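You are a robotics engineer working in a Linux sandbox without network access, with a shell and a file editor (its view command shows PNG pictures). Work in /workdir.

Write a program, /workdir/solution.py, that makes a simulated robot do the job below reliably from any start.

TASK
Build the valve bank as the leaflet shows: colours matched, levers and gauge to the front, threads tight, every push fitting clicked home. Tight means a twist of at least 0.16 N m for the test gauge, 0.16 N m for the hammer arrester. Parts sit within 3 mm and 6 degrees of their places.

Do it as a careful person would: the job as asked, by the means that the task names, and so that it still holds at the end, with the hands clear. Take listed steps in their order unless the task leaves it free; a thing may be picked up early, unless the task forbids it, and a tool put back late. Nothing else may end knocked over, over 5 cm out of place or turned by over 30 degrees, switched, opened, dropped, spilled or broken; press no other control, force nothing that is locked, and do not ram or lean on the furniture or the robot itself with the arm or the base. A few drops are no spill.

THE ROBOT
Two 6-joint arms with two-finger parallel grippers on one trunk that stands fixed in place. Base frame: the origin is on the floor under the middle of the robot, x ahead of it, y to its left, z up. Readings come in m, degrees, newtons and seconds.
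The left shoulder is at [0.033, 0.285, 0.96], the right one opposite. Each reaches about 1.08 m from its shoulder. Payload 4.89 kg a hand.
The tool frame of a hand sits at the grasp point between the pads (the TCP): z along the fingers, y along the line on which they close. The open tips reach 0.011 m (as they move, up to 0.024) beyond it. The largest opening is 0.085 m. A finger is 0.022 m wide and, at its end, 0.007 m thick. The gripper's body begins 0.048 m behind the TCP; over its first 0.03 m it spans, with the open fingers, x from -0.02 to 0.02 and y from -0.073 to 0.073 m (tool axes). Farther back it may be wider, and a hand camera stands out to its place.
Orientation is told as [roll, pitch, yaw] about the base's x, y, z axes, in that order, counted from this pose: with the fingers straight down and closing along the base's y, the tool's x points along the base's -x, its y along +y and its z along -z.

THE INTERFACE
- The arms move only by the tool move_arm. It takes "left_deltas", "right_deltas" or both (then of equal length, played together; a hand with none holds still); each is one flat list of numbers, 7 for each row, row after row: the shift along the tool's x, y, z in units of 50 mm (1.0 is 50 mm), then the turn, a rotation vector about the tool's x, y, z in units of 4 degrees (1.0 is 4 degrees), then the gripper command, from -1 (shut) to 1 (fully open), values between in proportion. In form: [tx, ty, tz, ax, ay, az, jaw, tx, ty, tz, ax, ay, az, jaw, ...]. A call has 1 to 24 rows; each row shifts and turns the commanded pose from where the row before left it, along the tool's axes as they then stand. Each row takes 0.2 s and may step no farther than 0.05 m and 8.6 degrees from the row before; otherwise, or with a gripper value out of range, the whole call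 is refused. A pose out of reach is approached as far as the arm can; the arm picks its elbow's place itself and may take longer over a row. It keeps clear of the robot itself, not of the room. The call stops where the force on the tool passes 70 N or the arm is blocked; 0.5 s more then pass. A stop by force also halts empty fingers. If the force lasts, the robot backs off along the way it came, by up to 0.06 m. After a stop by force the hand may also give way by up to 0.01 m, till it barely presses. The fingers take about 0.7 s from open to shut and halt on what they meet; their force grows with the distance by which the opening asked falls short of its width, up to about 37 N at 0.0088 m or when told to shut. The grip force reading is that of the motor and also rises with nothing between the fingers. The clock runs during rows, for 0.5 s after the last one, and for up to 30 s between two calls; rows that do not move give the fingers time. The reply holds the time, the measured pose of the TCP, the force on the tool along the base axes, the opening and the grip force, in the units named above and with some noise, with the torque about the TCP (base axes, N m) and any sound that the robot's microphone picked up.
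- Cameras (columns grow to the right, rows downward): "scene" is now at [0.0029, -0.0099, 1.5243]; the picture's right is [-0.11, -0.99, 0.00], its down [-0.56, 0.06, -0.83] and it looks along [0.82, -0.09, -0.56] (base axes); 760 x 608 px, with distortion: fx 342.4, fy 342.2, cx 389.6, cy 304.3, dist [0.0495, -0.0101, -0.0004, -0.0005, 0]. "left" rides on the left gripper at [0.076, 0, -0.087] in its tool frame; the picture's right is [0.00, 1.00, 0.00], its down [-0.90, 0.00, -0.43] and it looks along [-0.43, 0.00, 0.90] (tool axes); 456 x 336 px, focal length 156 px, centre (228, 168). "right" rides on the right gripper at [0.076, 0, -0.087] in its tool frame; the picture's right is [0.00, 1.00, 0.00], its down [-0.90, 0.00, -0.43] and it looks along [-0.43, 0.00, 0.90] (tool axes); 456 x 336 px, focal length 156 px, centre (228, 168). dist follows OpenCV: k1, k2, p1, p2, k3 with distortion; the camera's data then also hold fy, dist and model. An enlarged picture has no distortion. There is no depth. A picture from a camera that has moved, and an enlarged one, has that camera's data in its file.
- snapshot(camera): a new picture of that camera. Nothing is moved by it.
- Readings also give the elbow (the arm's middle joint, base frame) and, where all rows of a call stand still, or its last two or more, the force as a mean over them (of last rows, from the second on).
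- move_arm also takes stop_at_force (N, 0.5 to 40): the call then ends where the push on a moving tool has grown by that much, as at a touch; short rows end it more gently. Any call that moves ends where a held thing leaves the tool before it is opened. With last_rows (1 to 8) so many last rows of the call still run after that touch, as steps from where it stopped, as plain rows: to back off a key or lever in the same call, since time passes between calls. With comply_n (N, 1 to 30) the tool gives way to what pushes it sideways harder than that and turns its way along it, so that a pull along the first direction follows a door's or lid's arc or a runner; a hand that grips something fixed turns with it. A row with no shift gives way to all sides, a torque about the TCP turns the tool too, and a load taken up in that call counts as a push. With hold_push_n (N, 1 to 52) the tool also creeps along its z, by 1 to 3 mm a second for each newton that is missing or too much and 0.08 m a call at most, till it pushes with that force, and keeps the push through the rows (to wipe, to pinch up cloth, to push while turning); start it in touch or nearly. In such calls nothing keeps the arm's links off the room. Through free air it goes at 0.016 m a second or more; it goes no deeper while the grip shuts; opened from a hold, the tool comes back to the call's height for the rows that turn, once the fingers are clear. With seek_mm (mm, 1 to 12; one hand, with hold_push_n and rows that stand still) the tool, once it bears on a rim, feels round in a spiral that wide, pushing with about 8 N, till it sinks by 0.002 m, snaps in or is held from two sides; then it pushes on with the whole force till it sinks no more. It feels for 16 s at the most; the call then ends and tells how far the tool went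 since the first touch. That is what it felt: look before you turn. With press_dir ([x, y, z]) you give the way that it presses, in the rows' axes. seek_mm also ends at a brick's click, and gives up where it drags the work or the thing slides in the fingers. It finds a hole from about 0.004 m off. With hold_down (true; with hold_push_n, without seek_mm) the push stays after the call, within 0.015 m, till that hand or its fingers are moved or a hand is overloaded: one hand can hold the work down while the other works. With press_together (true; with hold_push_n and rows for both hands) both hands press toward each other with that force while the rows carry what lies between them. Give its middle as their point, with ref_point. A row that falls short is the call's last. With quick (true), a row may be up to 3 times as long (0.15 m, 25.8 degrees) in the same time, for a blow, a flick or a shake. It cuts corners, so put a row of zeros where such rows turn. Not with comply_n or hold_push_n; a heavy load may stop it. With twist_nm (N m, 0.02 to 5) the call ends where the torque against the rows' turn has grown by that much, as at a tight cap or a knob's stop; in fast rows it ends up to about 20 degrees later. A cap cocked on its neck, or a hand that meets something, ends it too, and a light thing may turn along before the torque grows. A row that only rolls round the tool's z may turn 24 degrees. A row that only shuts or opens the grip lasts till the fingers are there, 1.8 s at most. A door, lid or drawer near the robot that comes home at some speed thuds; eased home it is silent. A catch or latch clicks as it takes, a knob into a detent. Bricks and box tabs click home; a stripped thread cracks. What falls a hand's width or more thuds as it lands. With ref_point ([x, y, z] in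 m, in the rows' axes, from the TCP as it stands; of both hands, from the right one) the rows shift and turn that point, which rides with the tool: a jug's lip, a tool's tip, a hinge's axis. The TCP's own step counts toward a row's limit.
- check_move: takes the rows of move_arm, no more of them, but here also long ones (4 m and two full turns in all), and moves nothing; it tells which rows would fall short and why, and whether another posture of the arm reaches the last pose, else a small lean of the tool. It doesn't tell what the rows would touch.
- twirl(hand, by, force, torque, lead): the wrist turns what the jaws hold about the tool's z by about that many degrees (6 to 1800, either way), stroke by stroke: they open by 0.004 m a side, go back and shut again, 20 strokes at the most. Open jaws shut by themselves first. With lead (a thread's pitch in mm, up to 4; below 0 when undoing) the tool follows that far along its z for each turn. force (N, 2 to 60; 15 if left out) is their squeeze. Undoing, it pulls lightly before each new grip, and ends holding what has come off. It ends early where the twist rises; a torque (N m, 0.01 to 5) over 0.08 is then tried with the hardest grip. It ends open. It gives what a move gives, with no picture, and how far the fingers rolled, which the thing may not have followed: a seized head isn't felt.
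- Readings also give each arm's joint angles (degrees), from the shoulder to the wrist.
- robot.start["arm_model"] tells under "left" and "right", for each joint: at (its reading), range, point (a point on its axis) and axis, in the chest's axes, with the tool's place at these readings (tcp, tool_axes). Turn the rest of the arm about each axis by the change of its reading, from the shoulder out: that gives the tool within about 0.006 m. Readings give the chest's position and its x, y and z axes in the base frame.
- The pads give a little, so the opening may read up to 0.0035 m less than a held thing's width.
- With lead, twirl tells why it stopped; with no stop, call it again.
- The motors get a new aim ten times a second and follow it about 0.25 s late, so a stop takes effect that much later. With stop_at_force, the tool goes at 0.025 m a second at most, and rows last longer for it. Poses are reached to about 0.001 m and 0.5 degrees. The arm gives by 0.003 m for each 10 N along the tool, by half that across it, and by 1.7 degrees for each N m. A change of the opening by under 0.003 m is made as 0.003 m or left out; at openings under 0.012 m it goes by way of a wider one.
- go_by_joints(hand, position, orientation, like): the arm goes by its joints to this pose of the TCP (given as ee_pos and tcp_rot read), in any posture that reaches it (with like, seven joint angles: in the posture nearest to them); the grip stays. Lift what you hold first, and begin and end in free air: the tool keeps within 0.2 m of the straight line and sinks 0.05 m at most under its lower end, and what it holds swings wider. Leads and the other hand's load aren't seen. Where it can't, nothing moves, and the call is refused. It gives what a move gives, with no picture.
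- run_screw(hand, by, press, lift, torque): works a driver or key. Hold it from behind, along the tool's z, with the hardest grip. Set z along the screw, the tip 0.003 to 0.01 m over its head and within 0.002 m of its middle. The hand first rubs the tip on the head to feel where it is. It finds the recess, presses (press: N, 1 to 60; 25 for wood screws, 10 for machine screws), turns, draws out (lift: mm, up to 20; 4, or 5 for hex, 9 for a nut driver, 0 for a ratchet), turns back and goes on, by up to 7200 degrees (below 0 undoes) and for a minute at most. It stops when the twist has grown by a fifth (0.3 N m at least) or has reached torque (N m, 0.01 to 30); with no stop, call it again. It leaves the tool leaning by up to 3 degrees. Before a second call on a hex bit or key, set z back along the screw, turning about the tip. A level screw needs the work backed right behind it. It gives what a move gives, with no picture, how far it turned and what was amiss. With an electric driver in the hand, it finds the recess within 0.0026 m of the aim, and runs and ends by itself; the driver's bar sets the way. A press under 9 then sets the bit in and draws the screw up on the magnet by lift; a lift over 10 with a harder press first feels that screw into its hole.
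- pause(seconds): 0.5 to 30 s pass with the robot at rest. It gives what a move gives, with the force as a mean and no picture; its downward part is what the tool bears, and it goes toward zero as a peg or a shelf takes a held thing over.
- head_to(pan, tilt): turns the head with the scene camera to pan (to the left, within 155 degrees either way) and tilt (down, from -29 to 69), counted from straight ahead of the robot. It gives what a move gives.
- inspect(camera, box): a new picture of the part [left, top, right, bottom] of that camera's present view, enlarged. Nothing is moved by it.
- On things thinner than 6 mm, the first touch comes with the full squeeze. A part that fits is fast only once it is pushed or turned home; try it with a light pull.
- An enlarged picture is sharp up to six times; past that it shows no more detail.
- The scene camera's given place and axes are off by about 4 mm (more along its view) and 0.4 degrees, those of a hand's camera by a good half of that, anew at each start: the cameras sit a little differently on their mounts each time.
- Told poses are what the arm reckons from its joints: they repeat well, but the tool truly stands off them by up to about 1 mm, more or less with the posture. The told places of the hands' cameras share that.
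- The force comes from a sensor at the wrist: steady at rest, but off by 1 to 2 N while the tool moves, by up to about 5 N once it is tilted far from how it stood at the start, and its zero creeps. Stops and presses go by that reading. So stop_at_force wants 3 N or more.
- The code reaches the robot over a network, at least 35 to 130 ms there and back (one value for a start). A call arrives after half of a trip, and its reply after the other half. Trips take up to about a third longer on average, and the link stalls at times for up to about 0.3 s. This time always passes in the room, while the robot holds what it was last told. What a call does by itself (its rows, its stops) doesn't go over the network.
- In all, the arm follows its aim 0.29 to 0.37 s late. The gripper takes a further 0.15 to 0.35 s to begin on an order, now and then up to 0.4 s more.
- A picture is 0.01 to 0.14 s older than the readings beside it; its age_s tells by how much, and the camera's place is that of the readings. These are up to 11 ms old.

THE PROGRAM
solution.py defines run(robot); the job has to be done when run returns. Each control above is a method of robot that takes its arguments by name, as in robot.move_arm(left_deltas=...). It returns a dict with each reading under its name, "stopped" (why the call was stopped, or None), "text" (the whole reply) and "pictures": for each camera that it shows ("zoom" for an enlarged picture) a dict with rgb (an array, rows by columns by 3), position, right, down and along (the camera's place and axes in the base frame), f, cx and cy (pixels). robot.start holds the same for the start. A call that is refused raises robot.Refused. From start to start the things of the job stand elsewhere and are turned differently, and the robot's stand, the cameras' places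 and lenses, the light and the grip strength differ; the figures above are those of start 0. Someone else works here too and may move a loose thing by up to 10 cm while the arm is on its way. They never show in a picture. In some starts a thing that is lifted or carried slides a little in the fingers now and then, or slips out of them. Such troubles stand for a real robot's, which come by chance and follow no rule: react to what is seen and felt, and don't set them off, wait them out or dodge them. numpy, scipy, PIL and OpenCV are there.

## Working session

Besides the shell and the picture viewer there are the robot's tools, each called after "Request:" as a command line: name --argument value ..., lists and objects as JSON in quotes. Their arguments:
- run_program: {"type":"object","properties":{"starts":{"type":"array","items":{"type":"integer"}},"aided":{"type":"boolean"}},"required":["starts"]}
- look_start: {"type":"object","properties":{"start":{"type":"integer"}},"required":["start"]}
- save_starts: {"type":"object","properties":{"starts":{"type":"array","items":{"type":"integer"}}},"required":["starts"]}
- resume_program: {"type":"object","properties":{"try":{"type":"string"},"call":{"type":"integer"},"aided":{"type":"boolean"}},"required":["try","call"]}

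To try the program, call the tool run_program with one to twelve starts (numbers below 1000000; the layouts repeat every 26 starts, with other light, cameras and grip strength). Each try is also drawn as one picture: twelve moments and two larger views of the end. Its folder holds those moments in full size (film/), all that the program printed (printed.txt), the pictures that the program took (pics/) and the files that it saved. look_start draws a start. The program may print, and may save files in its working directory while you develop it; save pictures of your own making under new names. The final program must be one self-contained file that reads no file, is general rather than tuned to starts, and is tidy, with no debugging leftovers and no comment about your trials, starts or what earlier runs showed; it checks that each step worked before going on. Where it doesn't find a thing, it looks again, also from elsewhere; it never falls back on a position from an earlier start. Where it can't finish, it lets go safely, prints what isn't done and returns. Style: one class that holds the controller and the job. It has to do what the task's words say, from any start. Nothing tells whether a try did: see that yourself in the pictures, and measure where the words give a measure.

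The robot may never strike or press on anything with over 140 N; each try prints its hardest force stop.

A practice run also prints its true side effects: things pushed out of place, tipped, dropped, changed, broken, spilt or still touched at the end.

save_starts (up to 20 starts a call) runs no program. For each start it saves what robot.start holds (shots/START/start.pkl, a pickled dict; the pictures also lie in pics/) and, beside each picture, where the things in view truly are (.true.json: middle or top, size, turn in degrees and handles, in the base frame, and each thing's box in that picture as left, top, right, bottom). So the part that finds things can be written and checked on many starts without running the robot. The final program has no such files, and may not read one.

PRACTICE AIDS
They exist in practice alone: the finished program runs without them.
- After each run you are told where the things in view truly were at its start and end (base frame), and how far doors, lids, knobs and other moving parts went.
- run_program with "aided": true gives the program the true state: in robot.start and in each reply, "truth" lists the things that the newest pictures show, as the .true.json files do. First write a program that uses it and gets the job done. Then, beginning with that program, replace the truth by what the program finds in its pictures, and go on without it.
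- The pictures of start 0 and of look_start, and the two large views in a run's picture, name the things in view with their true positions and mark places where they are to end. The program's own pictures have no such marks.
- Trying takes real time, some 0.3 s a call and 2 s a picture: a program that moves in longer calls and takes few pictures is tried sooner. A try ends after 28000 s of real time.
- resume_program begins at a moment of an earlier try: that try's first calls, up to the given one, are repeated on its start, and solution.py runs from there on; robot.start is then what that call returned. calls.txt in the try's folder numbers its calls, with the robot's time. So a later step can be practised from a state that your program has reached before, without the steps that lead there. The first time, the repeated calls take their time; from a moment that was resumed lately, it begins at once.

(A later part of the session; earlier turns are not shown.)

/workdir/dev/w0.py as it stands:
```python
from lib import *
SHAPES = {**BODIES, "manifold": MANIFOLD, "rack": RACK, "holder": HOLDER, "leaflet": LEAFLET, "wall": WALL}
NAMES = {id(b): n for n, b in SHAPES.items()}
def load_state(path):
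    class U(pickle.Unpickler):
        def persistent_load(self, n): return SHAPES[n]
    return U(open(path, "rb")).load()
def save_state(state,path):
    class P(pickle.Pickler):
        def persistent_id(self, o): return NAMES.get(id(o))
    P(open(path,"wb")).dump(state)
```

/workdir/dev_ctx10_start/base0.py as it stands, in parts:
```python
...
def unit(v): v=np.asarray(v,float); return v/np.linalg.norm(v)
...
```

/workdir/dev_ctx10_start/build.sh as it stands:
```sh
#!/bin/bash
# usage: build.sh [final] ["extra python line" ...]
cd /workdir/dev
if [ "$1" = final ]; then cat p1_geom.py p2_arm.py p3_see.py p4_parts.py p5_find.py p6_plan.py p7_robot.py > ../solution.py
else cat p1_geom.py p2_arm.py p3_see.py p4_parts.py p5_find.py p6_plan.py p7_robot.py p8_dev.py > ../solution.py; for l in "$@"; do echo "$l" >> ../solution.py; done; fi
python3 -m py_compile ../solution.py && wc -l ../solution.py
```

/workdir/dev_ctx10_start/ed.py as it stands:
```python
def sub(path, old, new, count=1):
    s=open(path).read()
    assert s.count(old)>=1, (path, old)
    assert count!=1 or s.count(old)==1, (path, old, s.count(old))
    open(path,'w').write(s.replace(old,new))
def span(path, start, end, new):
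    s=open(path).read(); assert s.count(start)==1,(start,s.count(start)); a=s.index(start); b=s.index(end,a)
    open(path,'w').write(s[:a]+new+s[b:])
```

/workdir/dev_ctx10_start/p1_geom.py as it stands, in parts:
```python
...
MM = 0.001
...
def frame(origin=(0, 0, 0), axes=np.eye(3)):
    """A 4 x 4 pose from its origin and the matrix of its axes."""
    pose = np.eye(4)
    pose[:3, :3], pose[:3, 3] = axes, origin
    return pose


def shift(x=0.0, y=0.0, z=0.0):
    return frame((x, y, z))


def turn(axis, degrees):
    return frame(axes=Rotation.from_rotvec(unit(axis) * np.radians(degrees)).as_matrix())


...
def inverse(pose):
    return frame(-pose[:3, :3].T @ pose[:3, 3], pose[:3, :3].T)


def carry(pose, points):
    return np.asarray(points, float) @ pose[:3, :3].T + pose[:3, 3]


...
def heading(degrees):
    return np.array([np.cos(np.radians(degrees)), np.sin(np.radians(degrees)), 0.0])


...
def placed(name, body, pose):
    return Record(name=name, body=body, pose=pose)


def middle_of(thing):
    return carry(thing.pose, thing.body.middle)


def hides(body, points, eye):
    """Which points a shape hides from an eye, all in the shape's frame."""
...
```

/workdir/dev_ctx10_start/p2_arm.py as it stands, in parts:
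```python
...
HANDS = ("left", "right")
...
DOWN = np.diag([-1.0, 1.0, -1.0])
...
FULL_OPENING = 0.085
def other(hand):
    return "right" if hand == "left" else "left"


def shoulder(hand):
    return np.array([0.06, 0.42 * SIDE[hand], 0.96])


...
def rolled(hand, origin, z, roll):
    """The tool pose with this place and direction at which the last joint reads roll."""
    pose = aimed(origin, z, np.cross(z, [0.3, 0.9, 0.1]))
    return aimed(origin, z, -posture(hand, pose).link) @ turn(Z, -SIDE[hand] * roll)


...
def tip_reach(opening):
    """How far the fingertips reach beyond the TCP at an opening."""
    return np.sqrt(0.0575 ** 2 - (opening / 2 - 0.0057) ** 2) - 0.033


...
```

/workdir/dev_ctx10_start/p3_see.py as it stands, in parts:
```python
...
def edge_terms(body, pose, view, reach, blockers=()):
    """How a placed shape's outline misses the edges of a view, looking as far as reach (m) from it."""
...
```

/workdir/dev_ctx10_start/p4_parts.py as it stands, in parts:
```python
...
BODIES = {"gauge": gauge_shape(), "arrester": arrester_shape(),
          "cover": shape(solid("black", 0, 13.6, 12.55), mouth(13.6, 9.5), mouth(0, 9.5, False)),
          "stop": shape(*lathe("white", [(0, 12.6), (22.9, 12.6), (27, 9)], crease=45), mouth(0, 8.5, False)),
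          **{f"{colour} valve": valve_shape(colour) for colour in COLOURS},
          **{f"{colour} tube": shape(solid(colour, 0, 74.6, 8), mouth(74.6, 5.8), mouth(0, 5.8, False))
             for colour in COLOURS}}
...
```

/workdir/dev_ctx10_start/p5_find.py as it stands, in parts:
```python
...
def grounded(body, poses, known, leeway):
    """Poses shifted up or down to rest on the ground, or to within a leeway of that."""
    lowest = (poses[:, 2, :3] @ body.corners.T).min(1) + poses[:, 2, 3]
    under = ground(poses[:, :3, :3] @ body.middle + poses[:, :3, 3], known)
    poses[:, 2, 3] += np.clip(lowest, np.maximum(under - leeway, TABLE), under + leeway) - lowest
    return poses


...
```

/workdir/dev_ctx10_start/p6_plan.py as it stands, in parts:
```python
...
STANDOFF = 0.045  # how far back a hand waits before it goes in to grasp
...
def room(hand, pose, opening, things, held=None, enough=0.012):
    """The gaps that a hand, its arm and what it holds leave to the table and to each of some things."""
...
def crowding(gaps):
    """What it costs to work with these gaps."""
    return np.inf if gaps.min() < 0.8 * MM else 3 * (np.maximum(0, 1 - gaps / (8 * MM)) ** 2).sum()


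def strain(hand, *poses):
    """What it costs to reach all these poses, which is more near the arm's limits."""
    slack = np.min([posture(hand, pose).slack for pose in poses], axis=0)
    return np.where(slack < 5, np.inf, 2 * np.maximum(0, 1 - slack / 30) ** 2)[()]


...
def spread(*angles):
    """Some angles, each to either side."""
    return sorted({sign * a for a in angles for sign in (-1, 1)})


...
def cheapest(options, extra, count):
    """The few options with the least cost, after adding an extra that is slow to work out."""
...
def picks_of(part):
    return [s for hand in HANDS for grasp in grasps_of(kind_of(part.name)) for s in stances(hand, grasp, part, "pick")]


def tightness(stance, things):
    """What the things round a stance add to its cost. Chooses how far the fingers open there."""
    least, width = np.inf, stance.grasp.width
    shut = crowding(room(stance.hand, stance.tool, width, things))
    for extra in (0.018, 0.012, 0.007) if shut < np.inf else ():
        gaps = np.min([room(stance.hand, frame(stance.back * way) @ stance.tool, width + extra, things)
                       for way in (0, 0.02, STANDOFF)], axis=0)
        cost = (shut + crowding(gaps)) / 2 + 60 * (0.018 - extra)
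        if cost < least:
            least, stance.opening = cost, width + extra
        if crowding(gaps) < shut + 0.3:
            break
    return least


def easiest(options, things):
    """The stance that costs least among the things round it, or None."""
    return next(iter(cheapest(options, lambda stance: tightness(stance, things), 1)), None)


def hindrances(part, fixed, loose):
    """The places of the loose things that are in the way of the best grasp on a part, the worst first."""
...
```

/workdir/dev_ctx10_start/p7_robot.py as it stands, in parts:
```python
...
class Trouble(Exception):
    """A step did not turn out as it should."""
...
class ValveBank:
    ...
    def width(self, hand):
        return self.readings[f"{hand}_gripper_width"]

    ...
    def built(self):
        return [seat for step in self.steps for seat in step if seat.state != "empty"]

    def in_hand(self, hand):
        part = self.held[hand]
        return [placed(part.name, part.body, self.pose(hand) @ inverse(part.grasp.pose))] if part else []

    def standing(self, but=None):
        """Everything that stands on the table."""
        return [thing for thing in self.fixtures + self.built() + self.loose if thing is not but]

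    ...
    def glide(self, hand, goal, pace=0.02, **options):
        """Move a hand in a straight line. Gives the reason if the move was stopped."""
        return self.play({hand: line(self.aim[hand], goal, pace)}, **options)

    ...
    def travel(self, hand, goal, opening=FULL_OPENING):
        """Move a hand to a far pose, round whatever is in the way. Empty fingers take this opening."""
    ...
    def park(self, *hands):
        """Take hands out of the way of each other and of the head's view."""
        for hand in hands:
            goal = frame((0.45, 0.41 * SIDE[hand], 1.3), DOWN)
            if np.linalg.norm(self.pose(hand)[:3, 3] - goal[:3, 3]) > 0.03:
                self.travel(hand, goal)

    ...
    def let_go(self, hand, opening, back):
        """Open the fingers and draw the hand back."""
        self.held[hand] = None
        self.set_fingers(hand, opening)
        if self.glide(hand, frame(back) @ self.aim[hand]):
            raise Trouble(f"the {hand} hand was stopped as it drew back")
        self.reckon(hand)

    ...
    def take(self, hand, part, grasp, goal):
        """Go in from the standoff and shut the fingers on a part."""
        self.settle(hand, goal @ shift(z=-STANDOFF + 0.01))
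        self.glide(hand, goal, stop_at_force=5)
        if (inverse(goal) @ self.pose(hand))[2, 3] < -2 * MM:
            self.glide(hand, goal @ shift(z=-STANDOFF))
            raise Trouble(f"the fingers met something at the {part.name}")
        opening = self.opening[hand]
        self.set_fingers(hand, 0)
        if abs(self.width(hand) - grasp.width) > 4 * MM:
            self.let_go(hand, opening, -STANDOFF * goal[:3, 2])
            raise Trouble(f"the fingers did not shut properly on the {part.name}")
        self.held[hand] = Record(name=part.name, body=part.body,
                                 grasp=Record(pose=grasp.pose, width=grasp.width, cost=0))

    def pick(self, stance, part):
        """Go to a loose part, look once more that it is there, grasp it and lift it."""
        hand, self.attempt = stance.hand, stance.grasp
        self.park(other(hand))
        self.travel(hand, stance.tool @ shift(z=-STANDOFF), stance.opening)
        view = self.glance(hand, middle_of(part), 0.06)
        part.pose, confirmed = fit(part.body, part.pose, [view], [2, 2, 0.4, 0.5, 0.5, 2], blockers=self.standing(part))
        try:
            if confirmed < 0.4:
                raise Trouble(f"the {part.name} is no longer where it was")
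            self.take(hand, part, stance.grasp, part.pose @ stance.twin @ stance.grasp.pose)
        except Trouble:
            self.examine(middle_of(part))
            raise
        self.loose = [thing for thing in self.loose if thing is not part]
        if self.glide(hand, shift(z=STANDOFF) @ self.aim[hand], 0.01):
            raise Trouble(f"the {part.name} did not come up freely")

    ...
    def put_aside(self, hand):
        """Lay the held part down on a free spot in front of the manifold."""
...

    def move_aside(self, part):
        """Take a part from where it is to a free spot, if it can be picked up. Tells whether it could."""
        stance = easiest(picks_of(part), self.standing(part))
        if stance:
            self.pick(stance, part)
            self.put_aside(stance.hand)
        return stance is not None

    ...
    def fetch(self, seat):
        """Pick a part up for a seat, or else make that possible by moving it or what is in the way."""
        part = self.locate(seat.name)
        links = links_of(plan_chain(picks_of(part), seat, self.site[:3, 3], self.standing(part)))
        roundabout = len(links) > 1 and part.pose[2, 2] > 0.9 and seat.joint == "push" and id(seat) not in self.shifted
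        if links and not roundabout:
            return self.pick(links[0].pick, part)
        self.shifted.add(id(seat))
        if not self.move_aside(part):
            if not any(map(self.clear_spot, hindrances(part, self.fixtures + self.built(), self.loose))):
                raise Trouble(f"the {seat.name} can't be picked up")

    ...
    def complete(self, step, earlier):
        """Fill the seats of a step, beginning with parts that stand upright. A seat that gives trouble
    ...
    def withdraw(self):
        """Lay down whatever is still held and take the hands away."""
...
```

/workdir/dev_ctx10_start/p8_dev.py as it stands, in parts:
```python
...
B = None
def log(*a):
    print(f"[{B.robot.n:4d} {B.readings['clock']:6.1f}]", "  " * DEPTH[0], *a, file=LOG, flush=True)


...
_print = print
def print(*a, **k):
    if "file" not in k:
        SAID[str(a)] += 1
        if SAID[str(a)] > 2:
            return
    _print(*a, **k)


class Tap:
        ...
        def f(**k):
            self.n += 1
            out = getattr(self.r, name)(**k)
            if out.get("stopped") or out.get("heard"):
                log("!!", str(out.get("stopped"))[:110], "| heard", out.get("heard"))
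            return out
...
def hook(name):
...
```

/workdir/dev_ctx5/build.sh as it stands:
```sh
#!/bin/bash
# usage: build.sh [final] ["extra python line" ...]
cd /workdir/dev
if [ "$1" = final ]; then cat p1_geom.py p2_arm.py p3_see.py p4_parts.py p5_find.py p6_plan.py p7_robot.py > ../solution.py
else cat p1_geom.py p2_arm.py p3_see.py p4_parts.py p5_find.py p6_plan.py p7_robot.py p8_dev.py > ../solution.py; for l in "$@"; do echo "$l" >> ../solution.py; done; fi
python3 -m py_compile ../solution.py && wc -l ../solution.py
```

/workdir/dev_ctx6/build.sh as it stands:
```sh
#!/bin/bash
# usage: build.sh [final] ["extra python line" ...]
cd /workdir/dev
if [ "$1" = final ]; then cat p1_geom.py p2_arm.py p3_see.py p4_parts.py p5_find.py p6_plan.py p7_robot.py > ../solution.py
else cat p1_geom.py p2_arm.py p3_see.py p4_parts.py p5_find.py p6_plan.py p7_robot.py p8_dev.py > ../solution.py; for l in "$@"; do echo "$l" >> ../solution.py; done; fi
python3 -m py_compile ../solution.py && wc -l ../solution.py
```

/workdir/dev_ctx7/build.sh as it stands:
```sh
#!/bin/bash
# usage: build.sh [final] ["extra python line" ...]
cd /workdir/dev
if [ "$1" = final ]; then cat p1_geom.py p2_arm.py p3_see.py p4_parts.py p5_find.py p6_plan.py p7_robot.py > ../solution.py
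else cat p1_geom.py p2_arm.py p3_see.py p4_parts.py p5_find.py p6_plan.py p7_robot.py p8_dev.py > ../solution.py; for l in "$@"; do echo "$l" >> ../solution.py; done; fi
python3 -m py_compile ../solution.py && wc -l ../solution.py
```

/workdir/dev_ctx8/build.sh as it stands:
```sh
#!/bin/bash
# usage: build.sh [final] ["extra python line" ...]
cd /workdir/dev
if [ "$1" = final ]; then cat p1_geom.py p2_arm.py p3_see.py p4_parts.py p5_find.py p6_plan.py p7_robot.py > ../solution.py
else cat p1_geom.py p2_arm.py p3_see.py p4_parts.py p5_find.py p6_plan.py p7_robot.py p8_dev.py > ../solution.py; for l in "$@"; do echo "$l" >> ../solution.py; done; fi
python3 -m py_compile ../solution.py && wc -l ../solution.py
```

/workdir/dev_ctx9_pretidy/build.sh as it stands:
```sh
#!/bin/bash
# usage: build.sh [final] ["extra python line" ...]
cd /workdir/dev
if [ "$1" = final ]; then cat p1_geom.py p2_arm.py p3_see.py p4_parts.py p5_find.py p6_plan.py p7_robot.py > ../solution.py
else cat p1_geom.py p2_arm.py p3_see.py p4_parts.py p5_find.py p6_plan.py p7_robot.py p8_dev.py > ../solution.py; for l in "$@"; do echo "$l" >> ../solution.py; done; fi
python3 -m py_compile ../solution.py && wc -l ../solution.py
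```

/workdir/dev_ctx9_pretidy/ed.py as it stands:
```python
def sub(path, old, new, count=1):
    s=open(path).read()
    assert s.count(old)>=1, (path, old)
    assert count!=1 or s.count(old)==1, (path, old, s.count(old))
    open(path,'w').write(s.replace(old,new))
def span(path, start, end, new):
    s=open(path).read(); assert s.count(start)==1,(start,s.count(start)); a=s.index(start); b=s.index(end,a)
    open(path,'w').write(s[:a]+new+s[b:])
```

```bash
cd /workdir/dev && cat > w2.py <<'E'
from w0 import *
import glob
s=load_state(sorted(glob.glob('/workdir/runs/036_start170/st/*'))[-1]); site=s['site']
things=s['fixtures']+[x for st in s['steps'] for x in st][:-1]
t0=time.time()
AX=np.array([turn(heading(w),l)@turn(Z,r)@frame(axes=DOWN) for l in (0,6,12,18,25,35) for w in (range(0,360,30) if l else [0]) for r in range(0,360,15)])
def best(point,opening,offs):
    opts=[]
    for off in offs:
        tools=frame(point)@AX@shift(-off[0],-off[1],-tip_reach(opening))
        lean=np.degrees(np.arccos(-tools[:,2,2].clip(-1,1)))
        for h in HANDS:
            c=strain(h,tools)+(lean/20)**2
            opts+=[Record(hand=h,tool=t,cost=k,lean=l) for t,k,l in zip(tools,c,lean) if k<np.inf]
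    r=cheapest(opts,lambda o:crowding(room(o.hand,o.tool,opening,things)),1)
    return r[0] if r else None
for label,opening,offs in (('shut',0,[(0,0)]),('shut+8',0,[(-.008,0),(.008,0)]),('one40',0.04,[(0,.0235),(0,-.0235)]),('one85',0.085,[(0,.046),(0,-.046)])):
  for z in (0.029,0.017):
    for y in (0,0.015,0.03):
        row=''
        for x in (0.027,0.04,0.05):
            r=best(carry(site,(x,y,z)),opening,offs); row+=f'  {r.cost:4.1f}/{r.lean:2.0f}' if r else '     -   '
        print(f'{label:7s} z{z} y{y:.3f}',row,round(time.time()-t0),flush=True)
E
timeout 560 ./py w2.py
```

```text
shut    z0.029 y0.000    6.3/25   1.5/18   0.7/12 12
shut    z0.029 y0.015    4.8/35   1.6/25   0.8/18 25
shut    z0.029 y0.030    5.9/18   1.2/12   0.5/ 6 36
shut    z0.017 y0.000    6.3/12   1.1/12   0.7/12 49
shut    z0.017 y0.015    4.0/18   1.5/12   0.8/18 64
shut    z0.017 y0.030    5.2/18   1.2/12   0.4/ 6 77
shut+8  z0.029 y0.000    2.0/18   0.6/12   0.1/ 6 92
shut+8  z0.029 y0.015    1.7/18   0.7/12   0.4/12 112
shut+8  z0.029 y0.030    2.6/12   1.2/12   0.4/ 6 134
shut+8  z0.017 y0.000    1.4/ 6   0.6/12   0.1/ 6 147
shut+8  z0.017 y0.015    1.6/18   0.7/12   0.4/12 166
shut+8  z0.017 y0.030    2.0/18   1.0/12   0.4/ 6 186
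one40   z0.029 y0.000    1.4/12   0.1/ 6   0.1/ 6 196
one40   z0.029 y0.015    2.8/25   0.4/ 6   0.1/ 0 211
one40   z0.029 y0.030    4.2/18   0.4/ 6   0.1/ 6 229
one40   z0.017 y0.000    2.1/12   0.3/ 6   0.1/ 6 241
one40   z0.017 y0.015    4.4/18   0.3/ 6   0.1/ 0 255
one40   z0.017 y0.030    4.5/12   0.4/ 6   0.1/ 6 274
one85   z0.029 y0.000    1.5/12   0.0/ 0   0.0/ 0 281
one85   z0.029 y0.015    2.5/12   0.1/ 6   0.1/ 6 294
one85   z0.029 y0.030    3.5/25   0.4/12   0.1/ 0 311
one85   z0.017 y0.000    2.8/ 6   0.0/ 0   0.0/ 0 323
one85   z0.017 y0.015    2.1/12   0.1/ 6   0.1/ 6 335
one85   z0.017 y0.030    3.4/18   0.4/12   0.1/ 0 353
```

```bash
cd /workdir/dev && cat > w3.py <<'E'
from w0 import *
import glob
s=load_state(sorted(glob.glob('/workdir/runs/036_start170/st/*'))[-1])
dx,dy=float(sys.argv[1]),float(sys.argv[2])
things=s['fixtures']+[x for st in s['steps'] for x in st][:-1]
for t in things: t.pose=shift(dx,dy)@t.pose
site=shift(dx,dy)@s['site']
t0=time.time()
AX=np.array([turn(heading(w),l)@turn(Z,r)@frame(axes=DOWN) for l in (0,6,12,18,25,35) for w in (range(0,360,30) if l else [0]) for r in range(0,360,15)])
def pinches(part):
    mid=middle_of(part); pts=carry(part.pose,part.body.corners)-mid
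    ys=AX[:,:3,1]@pts.T; ext=ys.max(1)-ys.min(1)
    opts=[]
    for off in (-.007,0,.007):
        tools=frame(mid)@AX@np.array([shift(off,0,0.002-tip_reach(e)) for e in ext])
        lean=np.degrees(np.arccos(-tools[:,2,2].clip(-1,1)))
        for h in HANDS:
            c=strain(h,tools)+(lean/35)**2+(ext-0.025).clip(0)*200+abs(off)*50
            opts+=[Record(hand=h,tool=t,cost=k,lean=l,ext=e) for t,k,l,e in zip(tools,c,lean,ext) if k<np.inf]
    r=cheapest(opts,lambda o:crowding(room(o.hand,o.tool,o.ext+0.005,things)),1)
    return r[0] if r else None
for name in ('stop','cover'):
  for label,rest in (('stand',np.eye(4)),('lie0',turn(Y,90)),('lie45',turn(Z,45)@turn(Y,90)),('lie90',turn(Z,90)@turn(Y,90))):
    for y in (0.0,0.03):
        row=''
        for x in (0.028,0.045):
            b=BODIES[name]; p=grounded(b,np.array([frame(carry(site,(x,y,0)))@frame(-carry(rest,b.middle))@rest]),things,0)[0]
            r=pinches(placed(name,b,p)); row+=f'  {r.cost:4.1f}/{r.lean:2.0f}/{r.ext*1000:2.0f}' if r else '      -     '
        print(f'{name:5s} {label:6s} y{y:.2f}',row,round(time.time()-t0),flush=True)
E
(timeout 560 ./py w3.py 0 0 > x1.txt &) ; timeout 560 ./py w3.py 0 0.1 > x2.txt; sleep 5; paste x1.txt x2.txt
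```

```text
stop  stand  y0.00    1.5/ 6/25   0.5/12/25 14	stop  stand  y0.00    2.9/ 6/25   2.2/ 6/26 36
stop  stand  y0.03    2.7/18/27   1.3/ 6/27 39	stop  stand  y0.03    4.5/12/29   2.5/12/29 71
stop  lie0   y0.00    1.6/ 6/25   2.1/12/30 49	stop  lie0   y0.00    3.0/ 6/25   4.0/ 6/33 109
stop  lie0   y0.03    3.7/12/25   2.7/ 6/34 81	stop  lie0   y0.03    4.0/12/25   3.4/12/33 150
stop  lie45  y0.00    3.4/ 6/34   1.4/18/25 102	stop  lie45  y0.00    4.7/ 6/34   1.9/18/25 177
stop  lie45  y0.03    5.0/18/34   0.9/ 6/25 125	stop  lie45  y0.03    5.8/12/34   3.3/12/33 217
stop  lie90  y0.00    2.0/ 6/27   2.4/12/32 142	stop  lie90  y0.00    3.4/ 6/27   4.2/ 6/34 260
stop  lie90  y0.03    4.4/18/32   2.7/ 6/34 175	stop  lie90  y0.03    5.1/12/30   3.7/12/34 301
cover stand  y0.00    2.7/ 6/25   3.6/12/25 212	cover stand  y0.00    4.0/ 6/25   7.5/ 0/25 345
cover stand  y0.03    6.3/12/27   3.6/ 6/26 252	cover stand  y0.03       -        5.9/ 6/26 388
cover lie0   y0.00    1.6/ 6/25   1.3/12/28 279	cover lie0   y0.00    3.0/ 6/25   2.9/18/28 429
cover lie0   y0.03    3.5/18/28   1.3/ 6/27 311	cover lie0   y0.03    4.0/12/25   2.4/12/28 468
cover lie45  y0.00    2.0/ 6/27   0.6/12/20 335	cover lie45  y0.00    3.4/ 6/27   1.9/18/25 506
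cover lie45  y0.03    2.8/18/24   0.8/ 6/25 361	cover lie45  y0.03    4.5/12/27   1.7/12/21 543
cover lie90  y0.00    1.6/ 6/14   0.6/12/24 382	
cover lie90  y0.03    2.5/18/20   1.2/12/25 411	
```

```bash
cd /workdir/dev && cat > w4.py <<'E'
from w0 import *
import glob
s=load_state(sorted(glob.glob('/workdir/runs/036_start170/st/*'))[-1])
def look2(hand, mount, spot, things, swings, rolls, dists, margin=0.02):
    away, out = unit((spot - shoulder(hand)) * [1, 1, 0]), []
    marks = spot + 0.012 * np.vstack([np.eye(3), -np.eye(3)[:2]])
    for side in (-1, 1):
        options = []
        for tilt, swing, distance, roll in itertools.product((0, 15, 30, 45), swings, dists, rolls):
            if tilt==0 and swing: continue
            z = turn(Z,swing)[:3,:3]@away * np.sin(np.radians(tilt)) - Z * np.cos(np.radians(tilt))
            cost = tilt / 30 + distance * 12 + abs(roll - 70) / 50+abs(swing)/90
            options.append((cost, rolled(hand, spot - distance * z, z, side * roll),(tilt,swing,distance,roll)))
        least, best = np.inf, None
        for cost, pose,lab in sorted(options, key=lambda option: option[0]):
            cost += strain(hand, pose)
            if cost < least and room(hand, pose, FULL_OPENING, things, enough=margin).min() >= margin:
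                eye = (pose @ mount)[:3, 3]
                hidden = [hides(t.body, carry(inverse(t.pose), marks), carry(inverse(t.pose), eye)) for t in things]
                cost += 4 * np.any(hidden, axis=0).mean()
                if cost < least:
                    least, best = cost, (np.any(hidden, axis=0).mean(),lab,eye)
        out.append(f'{least:4.1f} h{best[0]:.1f} {str(best[1]):22s} {str(((best[2]-spot)*100).round().astype(int)):14s}' if best else '-'*47)
    return ' | '.join(out)
for dx,dy in ((0,0.1),(0,0.2),(0.05,0.1)):
  things=[placed(t.name,t.body,shift(dx,dy)@t.pose) for t in s['fixtures']+[x for st in s['steps'] for x in st][:-1]]
  site=shift(dx,dy)@s['site']; print('site',site[:2,3])
  for x,y in ((0.028,0),(0.028,0.03),(0.045,0.09)):
    spot=carry(site,(x,y,0.016))
    for h in HANDS:
        m=s['cameras'][h].place
        print(x,y,f'{h:5s} old',look2(h,m,spot,things,[0],(60,100,25,140),(0.11,0.14,0.18,0.22)))
        t=time.time(); print(x,y,f'{h:5s} new',look2(h,m,spot,things,[0,-50,50,-90,90],(60,100,25,140,160),(0.11,0.14,0.18,0.22)),round(time.time()-t,1))
E
./py w4.py
```

```text
site [ 0.8199 -0.0101]
0.028 0 left  old  4.5 h0.2 (15, 0, 0.22, 100)     [-3 10 30]     |  4.1 h0.2 (15, 0, 0.22, 60)      [-13  -1  29] 
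0.028 0 left  new  4.3 h0.0 (15, -50, 0.22, 100)   [ 1 15 28]     |  3.9 h0.0 (15, -50, 0.22, 60)    [-7  3 31]     0.7
0.028 0 right old  4.5 h0.2 (15, 0, 0.22, 100)     [ -4 -10  30]  |  4.1 h0.2 (15, 0, 0.22, 60)      [-13   2  29] 
0.028 0 right new  4.3 h0.0 (15, -50, 0.22, 100)   [-3 -3 31]     |  3.9 h0.0 (15, 50, 0.22, 60)     [-7 -2 31]     0.7
0.028 0.03 left  old  4.5 h0.0 (15, 0, 0.22, 140)     [ 0  7 31]     |  5.3 h0.2 (15, 0, 0.22, 140)     [-3 -3 31]    
0.028 0.03 left  new  4.3 h0.0 (15, -50, 0.22, 100)   [ 1 15 28]     |  4.8 h0.0 (30, -50, 0.22, 100)   [-3  8 30]     0.9
0.028 0.03 right old  4.5 h0.0 (15, 0, 0.22, 140)     [ 0 -7 31]     |  5.3 h0.2 (15, 0, 0.22, 140)     [-3  3 31]    
0.028 0.03 right new  4.3 h0.0 (15, -50, 0.22, 100)   [-3 -3 31]     |  4.8 h0.0 (30, 50, 0.22, 100)    [-3 -8 30]     0.8
0.045 0.09 left  old  3.3 h0.0 (15, 0, 0.18, 100)     [-3 10 26]     |  3.3 h0.0 (15, 0, 0.18, 100)     [-7 -5 27]    
0.045 0.09 left  new  3.3 h0.0 (15, 0, 0.18, 100)     [-3 10 26]     |  3.3 h0.0 (15, 0, 0.18, 100)     [-7 -5 27]     0.3
0.045 0.09 right old  3.7 h0.0 (15, 0, 0.22, 100)     [ -3 -11  30]  |  4.5 h0.2 (15, 0, 0.22, 100)     [-8  3 30]    
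0.045 0.09 right new  3.7 h0.0 (15, -50, 0.18, 60)    [-7 -5 26]     |  4.3 h0.0 (15, 50, 0.22, 60)     [-7 -3 31]     0.5
site [0.8199 0.0899]
0.028 0 left  old  3.3 h0.0 (0, 0, 0.22, 100)      [ 3  7 31]     |  3.3 h0.0 (0, 0, 0.22, 100)      [ 0 -8 31]    
0.028 0 left  new  3.3 h0.0 (0, 0, 0.22, 100)      [ 3  7 31]     |  3.3 h0.0 (0, 0, 0.22, 100)      [ 0 -8 31]     0.4
0.028 0 right old  3.7 h0.0 (15, 0, 0.22, 100)     [ -2 -11  30]  |  4.1 h0.2 (15, 0, 0.22, 60)      [-13   0  29] 
0.028 0 right new  3.7 h0.0 (15, 0, 0.22, 100)     [ -2 -11  30]  |  4.1 h0.2 (15, 0, 0.22, 60)      [-13   0  29]  0.5
0.028 0.03 left  old  2.8 h0.0 (0, 0, 0.22, 60)       [-2  7 31]     |  2.8 h0.0 (0, 0, 0.22, 60)       [-5 -6 31]    
0.028 0.03 left  new  2.8 h0.0 (0, 0, 0.22, 60)       [-2  7 31]     |  2.8 h0.0 (0, 0, 0.22, 60)       [-5 -6 31]     0.2
0.028 0.03 right old  4.5 h0.2 (15, 0, 0.22, 100)     [ -2 -11  30]  |  6.1 h0.4 (15, 0, 0.22, 140)     [-4  2 31]    
0.028 0.03 right new  4.5 h0.2 (15, 0, 0.22, 100)     [ -2 -11  30]  |  5.6 h0.0 (30, 50, 0.22, 140)    [  3 -10  30]  0.8
0.045 0.09 left  old  2.8 h0.0 (0, 0, 0.22, 60)       [-3  7 31]     |  2.8 h0.0 (0, 0, 0.22, 60)       [-5 -6 31]    
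0.045 0.09 left  new  2.8 h0.0 (0, 0, 0.22, 60)       [-3  7 31]     |  2.8 h0.0 (0, 0, 0.22, 60)       [-5 -6 31]     0.2
0.045 0.09 right old  4.6 h0.0 (15, 0, 0.22, 100)     [ -2 -11  30]  |  5.4 h0.0 (15, 0, 0.22, 140)     [-4  2 31]    
0.045 0.09 right new  4.6 h0.0 (15, 0, 0.22, 100)     [ -2 -11  30]  |  4.9 h0.0 (30, -50, 0.22, 100)   [-18  10  24]  0.6
site [ 0.8699 -0.0101]
0.028 0 left  old  4.5 h0.2 (15, 0, 0.22, 100)     [-4 10 30]     |  4.1 h0.2 (15, 0, 0.22, 60)      [-13  -1  29] 
0.028 0 left  new  4.5 h0.0 (15, 50, 0.22, 100)    [-3  3 31]     |  4.1 h0.0 (15, -50, 0.22, 60)    [-7  2 31]     0.6
0.028 0 right old  4.5 h0.2 (15, 0, 0.22, 100)     [ -4 -10  30]  |  4.1 h0.2 (15, 0, 0.22, 60)      [-13   2  29] 
0.028 0 right new  4.3 h0.0 (15, -50, 0.22, 100)   [-3 -3 31]     |  4.0 h0.0 (15, 50, 0.22, 60)     [-7 -2 31]     0.6
0.028 0.03 left  old  4.5 h0.0 (15, 0, 0.22, 140)     [ 0  7 31]     |  5.3 h0.4 (15, 0, 0.22, 100)     [-8 -4 30]    
0.028 0.03 left  new  4.3 h0.0 (30, -50, 0.18, 100)   [-1 19 20]     |  4.3 h0.0 (30, -50, 0.18, 100)   [-3  6 27]     0.6
0.028 0.03 right old  4.5 h0.0 (15, 0, 0.22, 140)     [ 0 -7 31]     |  5.3 h0.2 (15, 0, 0.22, 140)     [-3  3 31]    
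0.028 0.03 right new  4.5 h0.0 (15, 0, 0.22, 140)     [ 0 -7 31]     |  4.8 h0.0 (30, 50, 0.22, 100)    [-3 -8 30]     0.8
0.045 0.09 left  old  3.3 h0.0 (15, 0, 0.18, 100)     [-4 10 26]     |  3.3 h0.0 (15, 0, 0.18, 100)     [-7 -5 27]    
0.045 0.09 left  new  3.3 h0.0 (15, 0, 0.18, 100)     [-4 10 26]     |  3.3 h0.0 (15, 0, 0.18, 100)     [-7 -5 27]     0.3
0.045 0.09 right old  4.0 h0.0 (15, 0, 0.22, 100)     [ -3 -11  30]  |  4.8 h0.0 (15, 0, 0.22, 140)     [-3  3 31]    
0.045 0.09 right new  4.0 h0.0 (15, 0, 0.22, 100)     [ -3 -11  30]  |  4.7 h0.2 (30, -50, 0.18, 60)    [-18   8  19]  0.5
```

```bash
cd /workdir/dev && cat > e10.py <<'E'
from ed import *
sub('p6_plan.py','''    marks = spot + 0.012 * np.vstack([np.eye(3), -np.eye(3)[:2]])
''','''    marks = spot + 0.012 * np.vstack([np.eye(3), -np.eye(3)[:2]])
    screens = [thing for thing in things if np.linalg.norm(middle_of(thing) - spot) > 5 * MM]
''')
sub('p6_plan.py','''carry(inverse(t.pose), eye)) for t in things]''','''carry(inverse(t.pose), eye)) for t in screens]''')
sub('p6_plan.py','''def tightness(stance, things):''','''def pinches_of(part):
    """Stances that take a part about its middle, skewed and off-centre if need be, to get it out of a tight spot."""
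    slants = [(0, 0), *itertools.product((6, 12, 18, 25, 35, 48), range(0, 360, 30))]
    corners, pinches = carry(part.pose, part.body.corners) - middle_of(part), []
    for (lean, way), roll, aside in itertools.product(slants, range(0, 360, 15), spread(0, 7)):
        tool = frame(middle_of(part)) @ turn(heading(way), lean) @ turn(Z, roll) @ frame(axes=DOWN)
        low, high = np.quantile(corners @ tool[:3, 1], (0, 1))
        if high - low < 0.06:
            tool = tool @ shift(aside * MM, (low + high) / 2, 2 * MM - tip_reach(high - low))
            pinches.append(Record(pose=inverse(part.pose) @ tool, width=high - low, leeway=high - low - 8 * MM,
                                  cost=(lean / 35) ** 2 + 200 * (high - low) + abs(aside) / 20))
    tools = part.pose @ np.array([pinch.pose for pinch in pinches])
    return [Record(hand=hand, grasp=pinch, twin=np.eye(4), tool=tool, cost=pinch.cost + cost, back=-tool[:3, 2])
            for hand in HANDS
            for pinch, tool, cost in zip(pinches, tools, strain(hand, tools, tools @ shift(z=-STANDOFF)))]


def tightness(stance, things):''')
sub('p7_robot.py','''        if abs(self.width(hand) - grasp.width) > 4 * MM:''','''        if not -getattr(grasp, "leeway", 4 * MM) <= self.width(hand) - grasp.width <= 4 * MM:''')
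sub('p7_robot.py','''            if confirmed < 0.4:
                raise Trouble(f"the {part.name} is no''','''            if confirmed < 0.4 and edge_terms(part.body, part.pose, view, MM, self.standing(part)):
                raise Trouble(f"the {part.name} is no''')
sub('p7_robot.py','''    def move_aside(self, part):
        """Take a part from where it is to a free spot, if it can be picked up. Tells whether it could."""
        stance = easiest(picks_of(part), self.standing(part))''','''    def move_aside(self, part, ways=picks_of):
        """Take a part from where it is to a free spot, if it can be picked up. Tells whether it could."""
        stance = easiest(ways(part), self.standing(part))''')
sub('p7_robot.py','''            if not any(map(self.clear_spot, hindrances(part, self.fixtures + self.built(), self.loose))):
                raise''','''            spots = hindrances(part, self.fixtures + self.built(), self.loose)
            if not (any(map(self.clear_spot, spots)) if spots else self.move_aside(part, pinches_of)):
                raise''')
E
./py e10.py && grep -n "mount\|fetch\|pick " /workdir/runs/036_start17{0,2,8}/log.txt | grep "stop" | tail -40 | cut -c1-200; for s in 170 172 178; do ls /workdir/runs/036_start$s/st | tail -5 | tr '\n' ' '; echo; done
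```

```text
/workdir/runs/036_start170/log.txt:638:[ 663 1229.6]  fetch stop@[821, -20, 903]t0
/workdir/runs/036_start170/log.txt:643:[ 667 1238.5]    pick <right w25 c0.1 lean8 roll-22 op43> stop@[907, -290, 754]t0 tr1.10
/workdir/runs/036_start170/log.txt:649:[ 674 1252.0]  mount <right w25 c0.1 lean8 roll4 op43> stop@[821, -20, 903]t0
/workdir/runs/036_start170/log.txt:668:[ 689 1271.2]  fetch stop@[820, -80, 903]t0
/workdir/runs/036_start170/log.txt:673:[ 693 1283.1]    pick <right w25 c0.1 lean0 roll-6 op43> stop@[927, -604, 754]t0 tr1.03
/workdir/runs/036_start170/log.txt:679:[ 699 1293.7]  mount <right w25 c0.0 lean0 roll0 op43> stop@[820, -80, 903]t0
/workdir/runs/036_start170/log.txt:700:[ 717 1318.2]  fetch stop@[820, -140, 903]t0
/workdir/runs/036_start170/log.txt:705:[ 721 1328.7]    pick <right w25 c0.0 lean0 roll-5 op43> stop@[794, -424, 754]t0 tr1.13
/workdir/runs/036_start170/log.txt:711:[ 729 1341.8]  mount <right w25 c0.0 lean0 roll-4 op43> stop@[820, -140, 903]t0
/workdir/runs/036_start170/log.txt:728:[ 743 1360.2]  fetch stop@[820, -200, 903]t0
/workdir/runs/036_start170/log.txt:733:[ 747 1372.5]    pick <right w25 c0.6 lean24 roll-8 op43> stop@[1050, -345, 754]t1 tr1.01
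/workdir/runs/036_start170/log.txt:739:[ 753 1384.6]  mount <right w25 c0.5 lean24 roll7 op43> stop@[820, -200, 903]t0
/workdir/runs/036_start172/log.txt:62:[  78  194.3]      !! stopped in row 22 (left hand): the torque grew by the amount asked; the commanded pose is now the measured one | heard None
/workdir/runs/036_start172/log.txt:145:[ 168  381.0]      !! stopped in row 22 (right hand): the torque grew by the amount asked; the commanded pose is now the measured on | heard None
/workdir/runs/036_start172/log.txt:559:[ 558 1072.3]  fetch stop@[819, 80, 903]t0
/workdir/runs/036_start172/log.txt:564:[ 562 1084.1]    pick <right w25 c0.5 lean24 roll6 op43> stop@[1034, -481, 754]t0 tr1.17
/workdir/runs/036_start172/log.txt:570:[ 569 1096.5]  mount <right w25 c0.5 lean24 roll-5 op43> stop@[819, 80, 903]t0
/workdir/runs/036_start172/log.txt:588:[ 584 1119.9]  fetch stop@[819, 20, 903]t0
/workdir/runs/036_start172/log.txt:593:[ 588 1131.7]    pick <right w25 c1.6 lean36 roll-15 op43> stop@[1096, -327, 754]t0 tr1.16
/workdir/runs/036_start172/log.txt:599:[ 594 1143.6]  mount <right w25 c1.1 lean36 roll6 op43> stop@[819, 20, 903]t0
/workdir/runs/036_start172/log.txt:619:[ 611 1167.2]  fetch stop@[819, -40, 903]t0
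/workdir/runs/036_start172/log.txt:624:[ 615 1177.2]    pick <right w25 c0.0 lean0 roll-1 op43> stop@[686, -128, 754]t0 tr1.25
/workdir/runs/036_start172/log.txt:630:[ 621 1188.4]  mount <right w25 c0.0 lean0 roll2 op43> stop@[819, -40, 903]t0
/workdir/runs/036_start172/log.txt:650:[ 637 1208.5]  fetch stop@[819, -100, 903]t0
/workdir/runs/036_start172/log.txt:655:[ 641 1219.8]    pick <right w25 c0.0 lean0 roll-1 op43> stop@[716, -378, 754]t0 tr1.21
/workdir/runs/036_start172/log.txt:661:[ 647 1230.8]  mount <right w25 c0.0 lean0 roll-2 op43> stop@[819, -100, 903]t0
/workdir/runs/036_start178/log.txt:122:[ 192  484.4]      !! stopped in row 22 (left hand): the torque grew by the amount asked; the commanded pose is now the measured one | heard None
/workdir/runs/036_start178/log.txt:215:[ 287  682.4]      !! stopped in row 22 (right hand): the torque grew by the amount asked; the commanded pose is now the measured on | heard None
/workdir/runs/036_start178/log.txt:639:[ 688 1443.4]  fetch stop@[820, 180, 903]t0
/workdir/runs/036_start178/log.txt:644:[ 692 1453.7]    pick <left w25 c0.0 lean0 roll-1 op43> stop@[699, -46, 754]t0 tr1.22
/workdir/runs/036_start178/log.txt:650:[ 699 1471.2]  mount <left w25 c0.0 lean0 roll-7 op43> stop@[820, 180, 903]t0
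/workdir/runs/036_start178/log.txt:671:[ 716 1494.0]  fetch stop@[820, 120, 903]t0
/workdir/runs/036_start178/log.txt:676:[ 721 1509.1]    pick <right w25 c0.2 lean16 roll-8 op43> stop@[715, -401, 754]t0 tr1.23
/workdir/runs/036_start178/log.txt:682:[ 728 1522.0]  mount <right w25 c0.3 lean16 roll-3 op43> stop@[820, 120, 903]t0
/workdir/runs/036_start178/log.txt:702:[ 745 1547.1]  fetch stop@[820, 60, 903]t0
/workdir/runs/036_start178/log.txt:707:[ 749 1558.5]    pick <right w25 c0.1 lean8 roll5 op43> stop@[789, -442, 754]t0 tr1.23
/workdir/runs/036_start178/log.txt:713:[ 757 1572.1]  mount <right w25 c0.2 lean8 roll-7 op43> stop@[820, 60, 903]t0
/workdir/runs/036_start178/log.txt:733:[ 776 1600.8]  fetch stop@[820, 0, 903]t0
/workdir/runs/036_start178/log.txt:738:[ 780 1611.0]    pick <right w25 c0.1 lean8 roll0 op43> stop@[731, -165, 754]t0 tr1.21
/workdir/runs/036_start178/log.txt:744:[ 786 1622.6]  mount <right w25 c0.1 lean8 roll5 op43> stop@[820, 0, 903]t0
0729.pkl 0741.pkl 0743.pkl 0753.pkl 0766.pkl 
0621.pkl 0635.pkl 0637.pkl 0647.pkl 0664.pkl 
0757.pkl 0774.pkl 0776.pkl 0786.pkl 0800.pkl 
```

```bash
cd /workdir/dev && ./build.sh 'ONLY="gauge"' && sed -n 688,696p /workdir/runs/040_start184/calls.txt
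```

```text
2320 ../solution.py
688 1245.5 s move_arm
689 1245.6 s inspect
690 1250.0 s move_arm
691 1250.0 s inspect
692 1255.4 s move_arm
693 1256.5 s head_to
694 1256.5 s snapshot
695 1256.6 s inspect
696 1256.6 s inspect
```

Request:
run_program --starts '[184]'

```text
start 184: the program ran to its end; ended at 51 s after 19 calls; force stops 0; side effects: none; picture: runs/041_start184/film.png
truly, at the start (base frame, m): collet cover middle [0.705, -0.173, 0.747], turned -89.0 degrees; collet cover middle [0.772, -0.394, 0.747], turned -29.0 degrees; collet cover middle [0.75, -0.261, 0.747], turned -43.0 degrees; collet cover middle [0.748, -0.189, 0.747], turned -172.0 degrees; red handled valve middle [0.888, 0.421, 0.782], turned -82.0 degrees; red line tube middle [0.809, 0.511, 0.791], turned -82.0 degrees; end stop middle [0.924, -0.135, 0.753], turned -125.0 degrees; blue handled valve middle [0.749, 0.401, 0.782], turned -82.0 degrees; blue line tube middle [0.948, 0.531, 0.791], turned -82.0 degrees; end stop middle [0.964, -0.187, 0.753], turned 28.0 degrees; green handled valve middle [0.957, 0.432, 0.782], turned -82.0 degrees; green line tube middle [0.74, 0.501, 0.791], turned -82.0 degrees; end stop middle [0.942, 0.041, 0.753], turned -100.0 degrees; yellow handled valve middle [0.818, 0.411, 0.782], turned -82.0 degrees; yellow line tube middle [0.878, 0.521, 0.791], turned -82.0 degrees; end stop middle [0.708, -0.452, 0.753], turned -36.0 degrees
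truly, at the end (base frame, m): collet cover middle [0.705, -0.173, 0.747], turned -89.0 degrees; collet cover middle [0.772, -0.394, 0.747], turned -29.0 degrees; collet cover middle [0.75, -0.261, 0.747], turned -43.0 degrees; collet cover middle [0.748, -0.189, 0.747], turned -172.0 degrees; red handled valve middle [0.888, 0.421, 0.782], turned -82.0 degrees; red line tube middle [0.809, 0.511, 0.791], turned -82.0 degrees; end stop middle [0.924, -0.135, 0.753], turned -125.0 degrees; blue handled valve middle [0.749, 0.401, 0.782], turned -82.0 degrees; blue line tube middle [0.948, 0.531, 0.791], turned -82.0 degrees; end stop middle [0.964, -0.187, 0.753], turned 28.0 degrees; green handled valve middle [0.957, 0.432, 0.782], turned -82.0 degrees; green line tube middle [0.74, 0.501, 0.791], turned -82.0 degrees; end stop middle [0.942, 0.041, 0.753], turned -100.0 degrees; yellow handled valve middle [0.818, 0.411, 0.782], turned -82.0 degrees; yellow line tube middle [0.878, 0.521, 0.791], turned -82.0 degrees; end stop middle [0.708, -0.452, 0.753], turned -36.0 degrees
calls 19 clock 51.0 real 61
```

```bash
cd /workdir/dev && cat > w5.py <<'E'
from w0 import *
import glob
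s=load_state(glob.glob('/workdir/runs/041_start184/st/*')[0])
for st in s['steps']:
    for x in st: x.state,x.fast='done',True
s['steps'][-1][2].state='empty'; s['loose']=[]; s['last_seen']={'stop':np.array([0.86,0.06,0.9])}
os.makedirs('/workdir/data/st184',exist_ok=True); save_state(s,'/workdir/data/st184/0692.pkl')
E
./py w5.py; cat > xdrop.txt <<'E'
def EXPERIMENT(B):
    B.aim = {h: B.pose(h) for h in HANDS}
    rng = np.random.default_rng(SEED)
    seat = next(s for s in sum(B.steps, []) if s.state != "done")
    for trial in range(TRIALS + 1):
        n0, notes, B.vain_searches = B.robot.n, [], 0
        for _ in range(8):
            hand = next((h for h in HANDS if B.held[h]), None)
            if hand and not hasattr(B.attempt, "leeway"):
                break
            try:
                B.attempt = None
                B.put_aside(hand) if hand else B.fetch(seat)
                notes.append("pinch" if hasattr(B.attempt, "leeway") else "pick" if any(B.held.values()) else "aside")
                B.attempt = None
            except Trouble as t:
                notes.append(str(t))
        else:
            _print("FAILED", n0, notes)
            return
        _print(trial, n0, FIRST[:1], notes)
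        if trial == TRIALS:
            break
        part = B.held[hand]
        x, y, high = rng.uniform(*XS), rng.uniform(-0.13, 0.13), rng.random() < HIGH
        AX = np.array([turn(heading(w), l) @ turn(Z, r) @ frame(axes=DOWN) for l in (0, 10, 20) for w in (range(0, 360, 45) if l else [0]) for r in range(0, 360, 15)])
        mid = carry(inverse(part.grasp.pose), part.body.middle)
        for z in np.arange(0.2 if high else 0.03, 0.3, 0.015):
            tools = frame(carry(B.site, (x, y, z))) @ AX @ frame(-mid)
            opts = [Record(hand=hand, grasp=part.grasp, tool=t, cost=c, back=-t[:3, 2]) for t, c in zip(tools, strain(hand, tools, tools @ shift(z=-0.05))) if c < np.inf]
            opts = [o for o in opts if room(hand, o.tool, part.grasp.width + 0.007, B.standing(), part).min() > 0.004]
            st = easiest(opts, B.standing())
            if st:
                break
        log("DROP", x, y, z)
        B.park(other(hand))
        B.travel(hand, st.tool @ shift(z=-STANDOFF))
        B.glide(hand, st.tool)
        B.last_seen[part.name] = middle_of(B.in_hand(hand)[0])
        B.let_go(hand, st.opening, STANDOFF * st.back)
        FIRST.clear()
        _print(f"drop at {x:.3f} {y:.3f} {z:.3f}", end=" -> ")
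    for count, step in enumerate(B.steps):
        B.complete(step, sum(B.steps[:count], []))
        if seat.state == "done":
            break
    B.withdraw()


FIRST = []


@hook("locate")
def _(f, self, name):
    p = f(self, name)
    FIRST.append(f"{(carry(inverse(self.site), middle_of(p)) * 1000).round().astype(int).tolist()} z{p.pose[:3, 2].round(1).tolist()}")
    return p
E
./build.sh "$(cat xdrop.txt)" 'RESUME="/workdir/data/st184/0692.pkl"' 'SEED,TRIALS,XS,HIGH=1,6,(0.026,0.045),0.0'
```

```text
2378 ../solution.py
```

Request:
resume_program --try "040_start184" --call 692

```text
start 184: the program ran to its end; ended at 1781 s after 211 calls; force stops 0; side effects: mf stop2 is still touched; picture: runs/042_start184/film.png
truly, at the start (base frame, m): collet cover middle [0.705, -0.173, 0.747], turned -89.0 degrees; collet cover middle [0.772, -0.394, 0.747], turned -29.0 degrees; collet cover middle [0.75, -0.261, 0.747], turned -43.0 degrees; collet cover middle [0.748, -0.189, 0.747], turned -172.0 degrees; red handled valve middle [0.888, 0.421, 0.782], turned -82.0 degrees; red line tube middle [0.809, 0.511, 0.791], turned -82.0 degrees; end stop middle [0.924, -0.135, 0.753], turned -125.0 degrees; blue handled valve middle [0.749, 0.401, 0.782], turned -82.0 degrees; blue line tube middle [0.948, 0.531, 0.791], turned -82.0 degrees; end stop middle [0.964, -0.187, 0.753], turned 28.0 degrees; green handled valve middle [0.957, 0.432, 0.782], turned -82.0 degrees; green line tube middle [0.74, 0.501, 0.791], turned -82.0 degrees; end stop middle [0.942, 0.041, 0.753], turned -100.0 degrees; yellow handled valve middle [0.818, 0.411, 0.782], turned -82.0 degrees; yellow line tube middle [0.878, 0.521, 0.791], turned -82.0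 degrees; end stop middle [0.708, -0.452, 0.753], turned -36.0 degrees
truly, at the end (base frame, m): collet cover middle [0.821, 0.0, 0.857], turned -66.0 degrees; collet cover middle [0.82, 0.18, 0.857], turned 45.0 degrees; collet cover middle [0.82, 0.06, 0.857], turned 3.0 degrees; collet cover middle [0.82, 0.12, 0.857], turned -179.0 degrees; red handled valve middle [0.815, 0.18, 0.822], turned -90.0 degrees; red line tube middle [0.82, 0.18, 0.87], turned -119.0 degrees; end stop middle [0.82, 0.12, 0.903], turned -98.0 degrees; blue handled valve middle [0.815, 0.12, 0.822], turned -90.0 degrees; blue line tube middle [0.82, 0.12, 0.87], turned -106.0 degrees; end stop middle [0.82, 0.18, 0.903], turned 54.0 degrees; green handled valve middle [0.815, 0.06, 0.822], turned -90.0 degrees; green line tube middle [0.82, 0.06, 0.87], turned -113.0 degrees; end stop middle [0.906, 0.163, 0.798], turned -41.0 degrees; yellow handled valve middle [0.815, 0.0, 0.822], turned -90.0 degrees; yellow line tube middle [0.82, 0.0, 0.87], turned -120.0 degrees; end stop middle [0.82, 0.0, 0.903], turned 109.0 degrees
0 692 ['[27, -3, 16] z[-0.3, 1.0, 0.0]'] ['the stop was not found', 'the left hand has no clear way', 'the left hand has no clear way']
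drop at 0.036 0.117 0.045 -> 1 882 ['[86, 72, 13] z[0.0, -0.0, -1.0]'] ['pick']
GAVE UP the left hand has no clear way
calls 903 clock 1781.0 real 594
```

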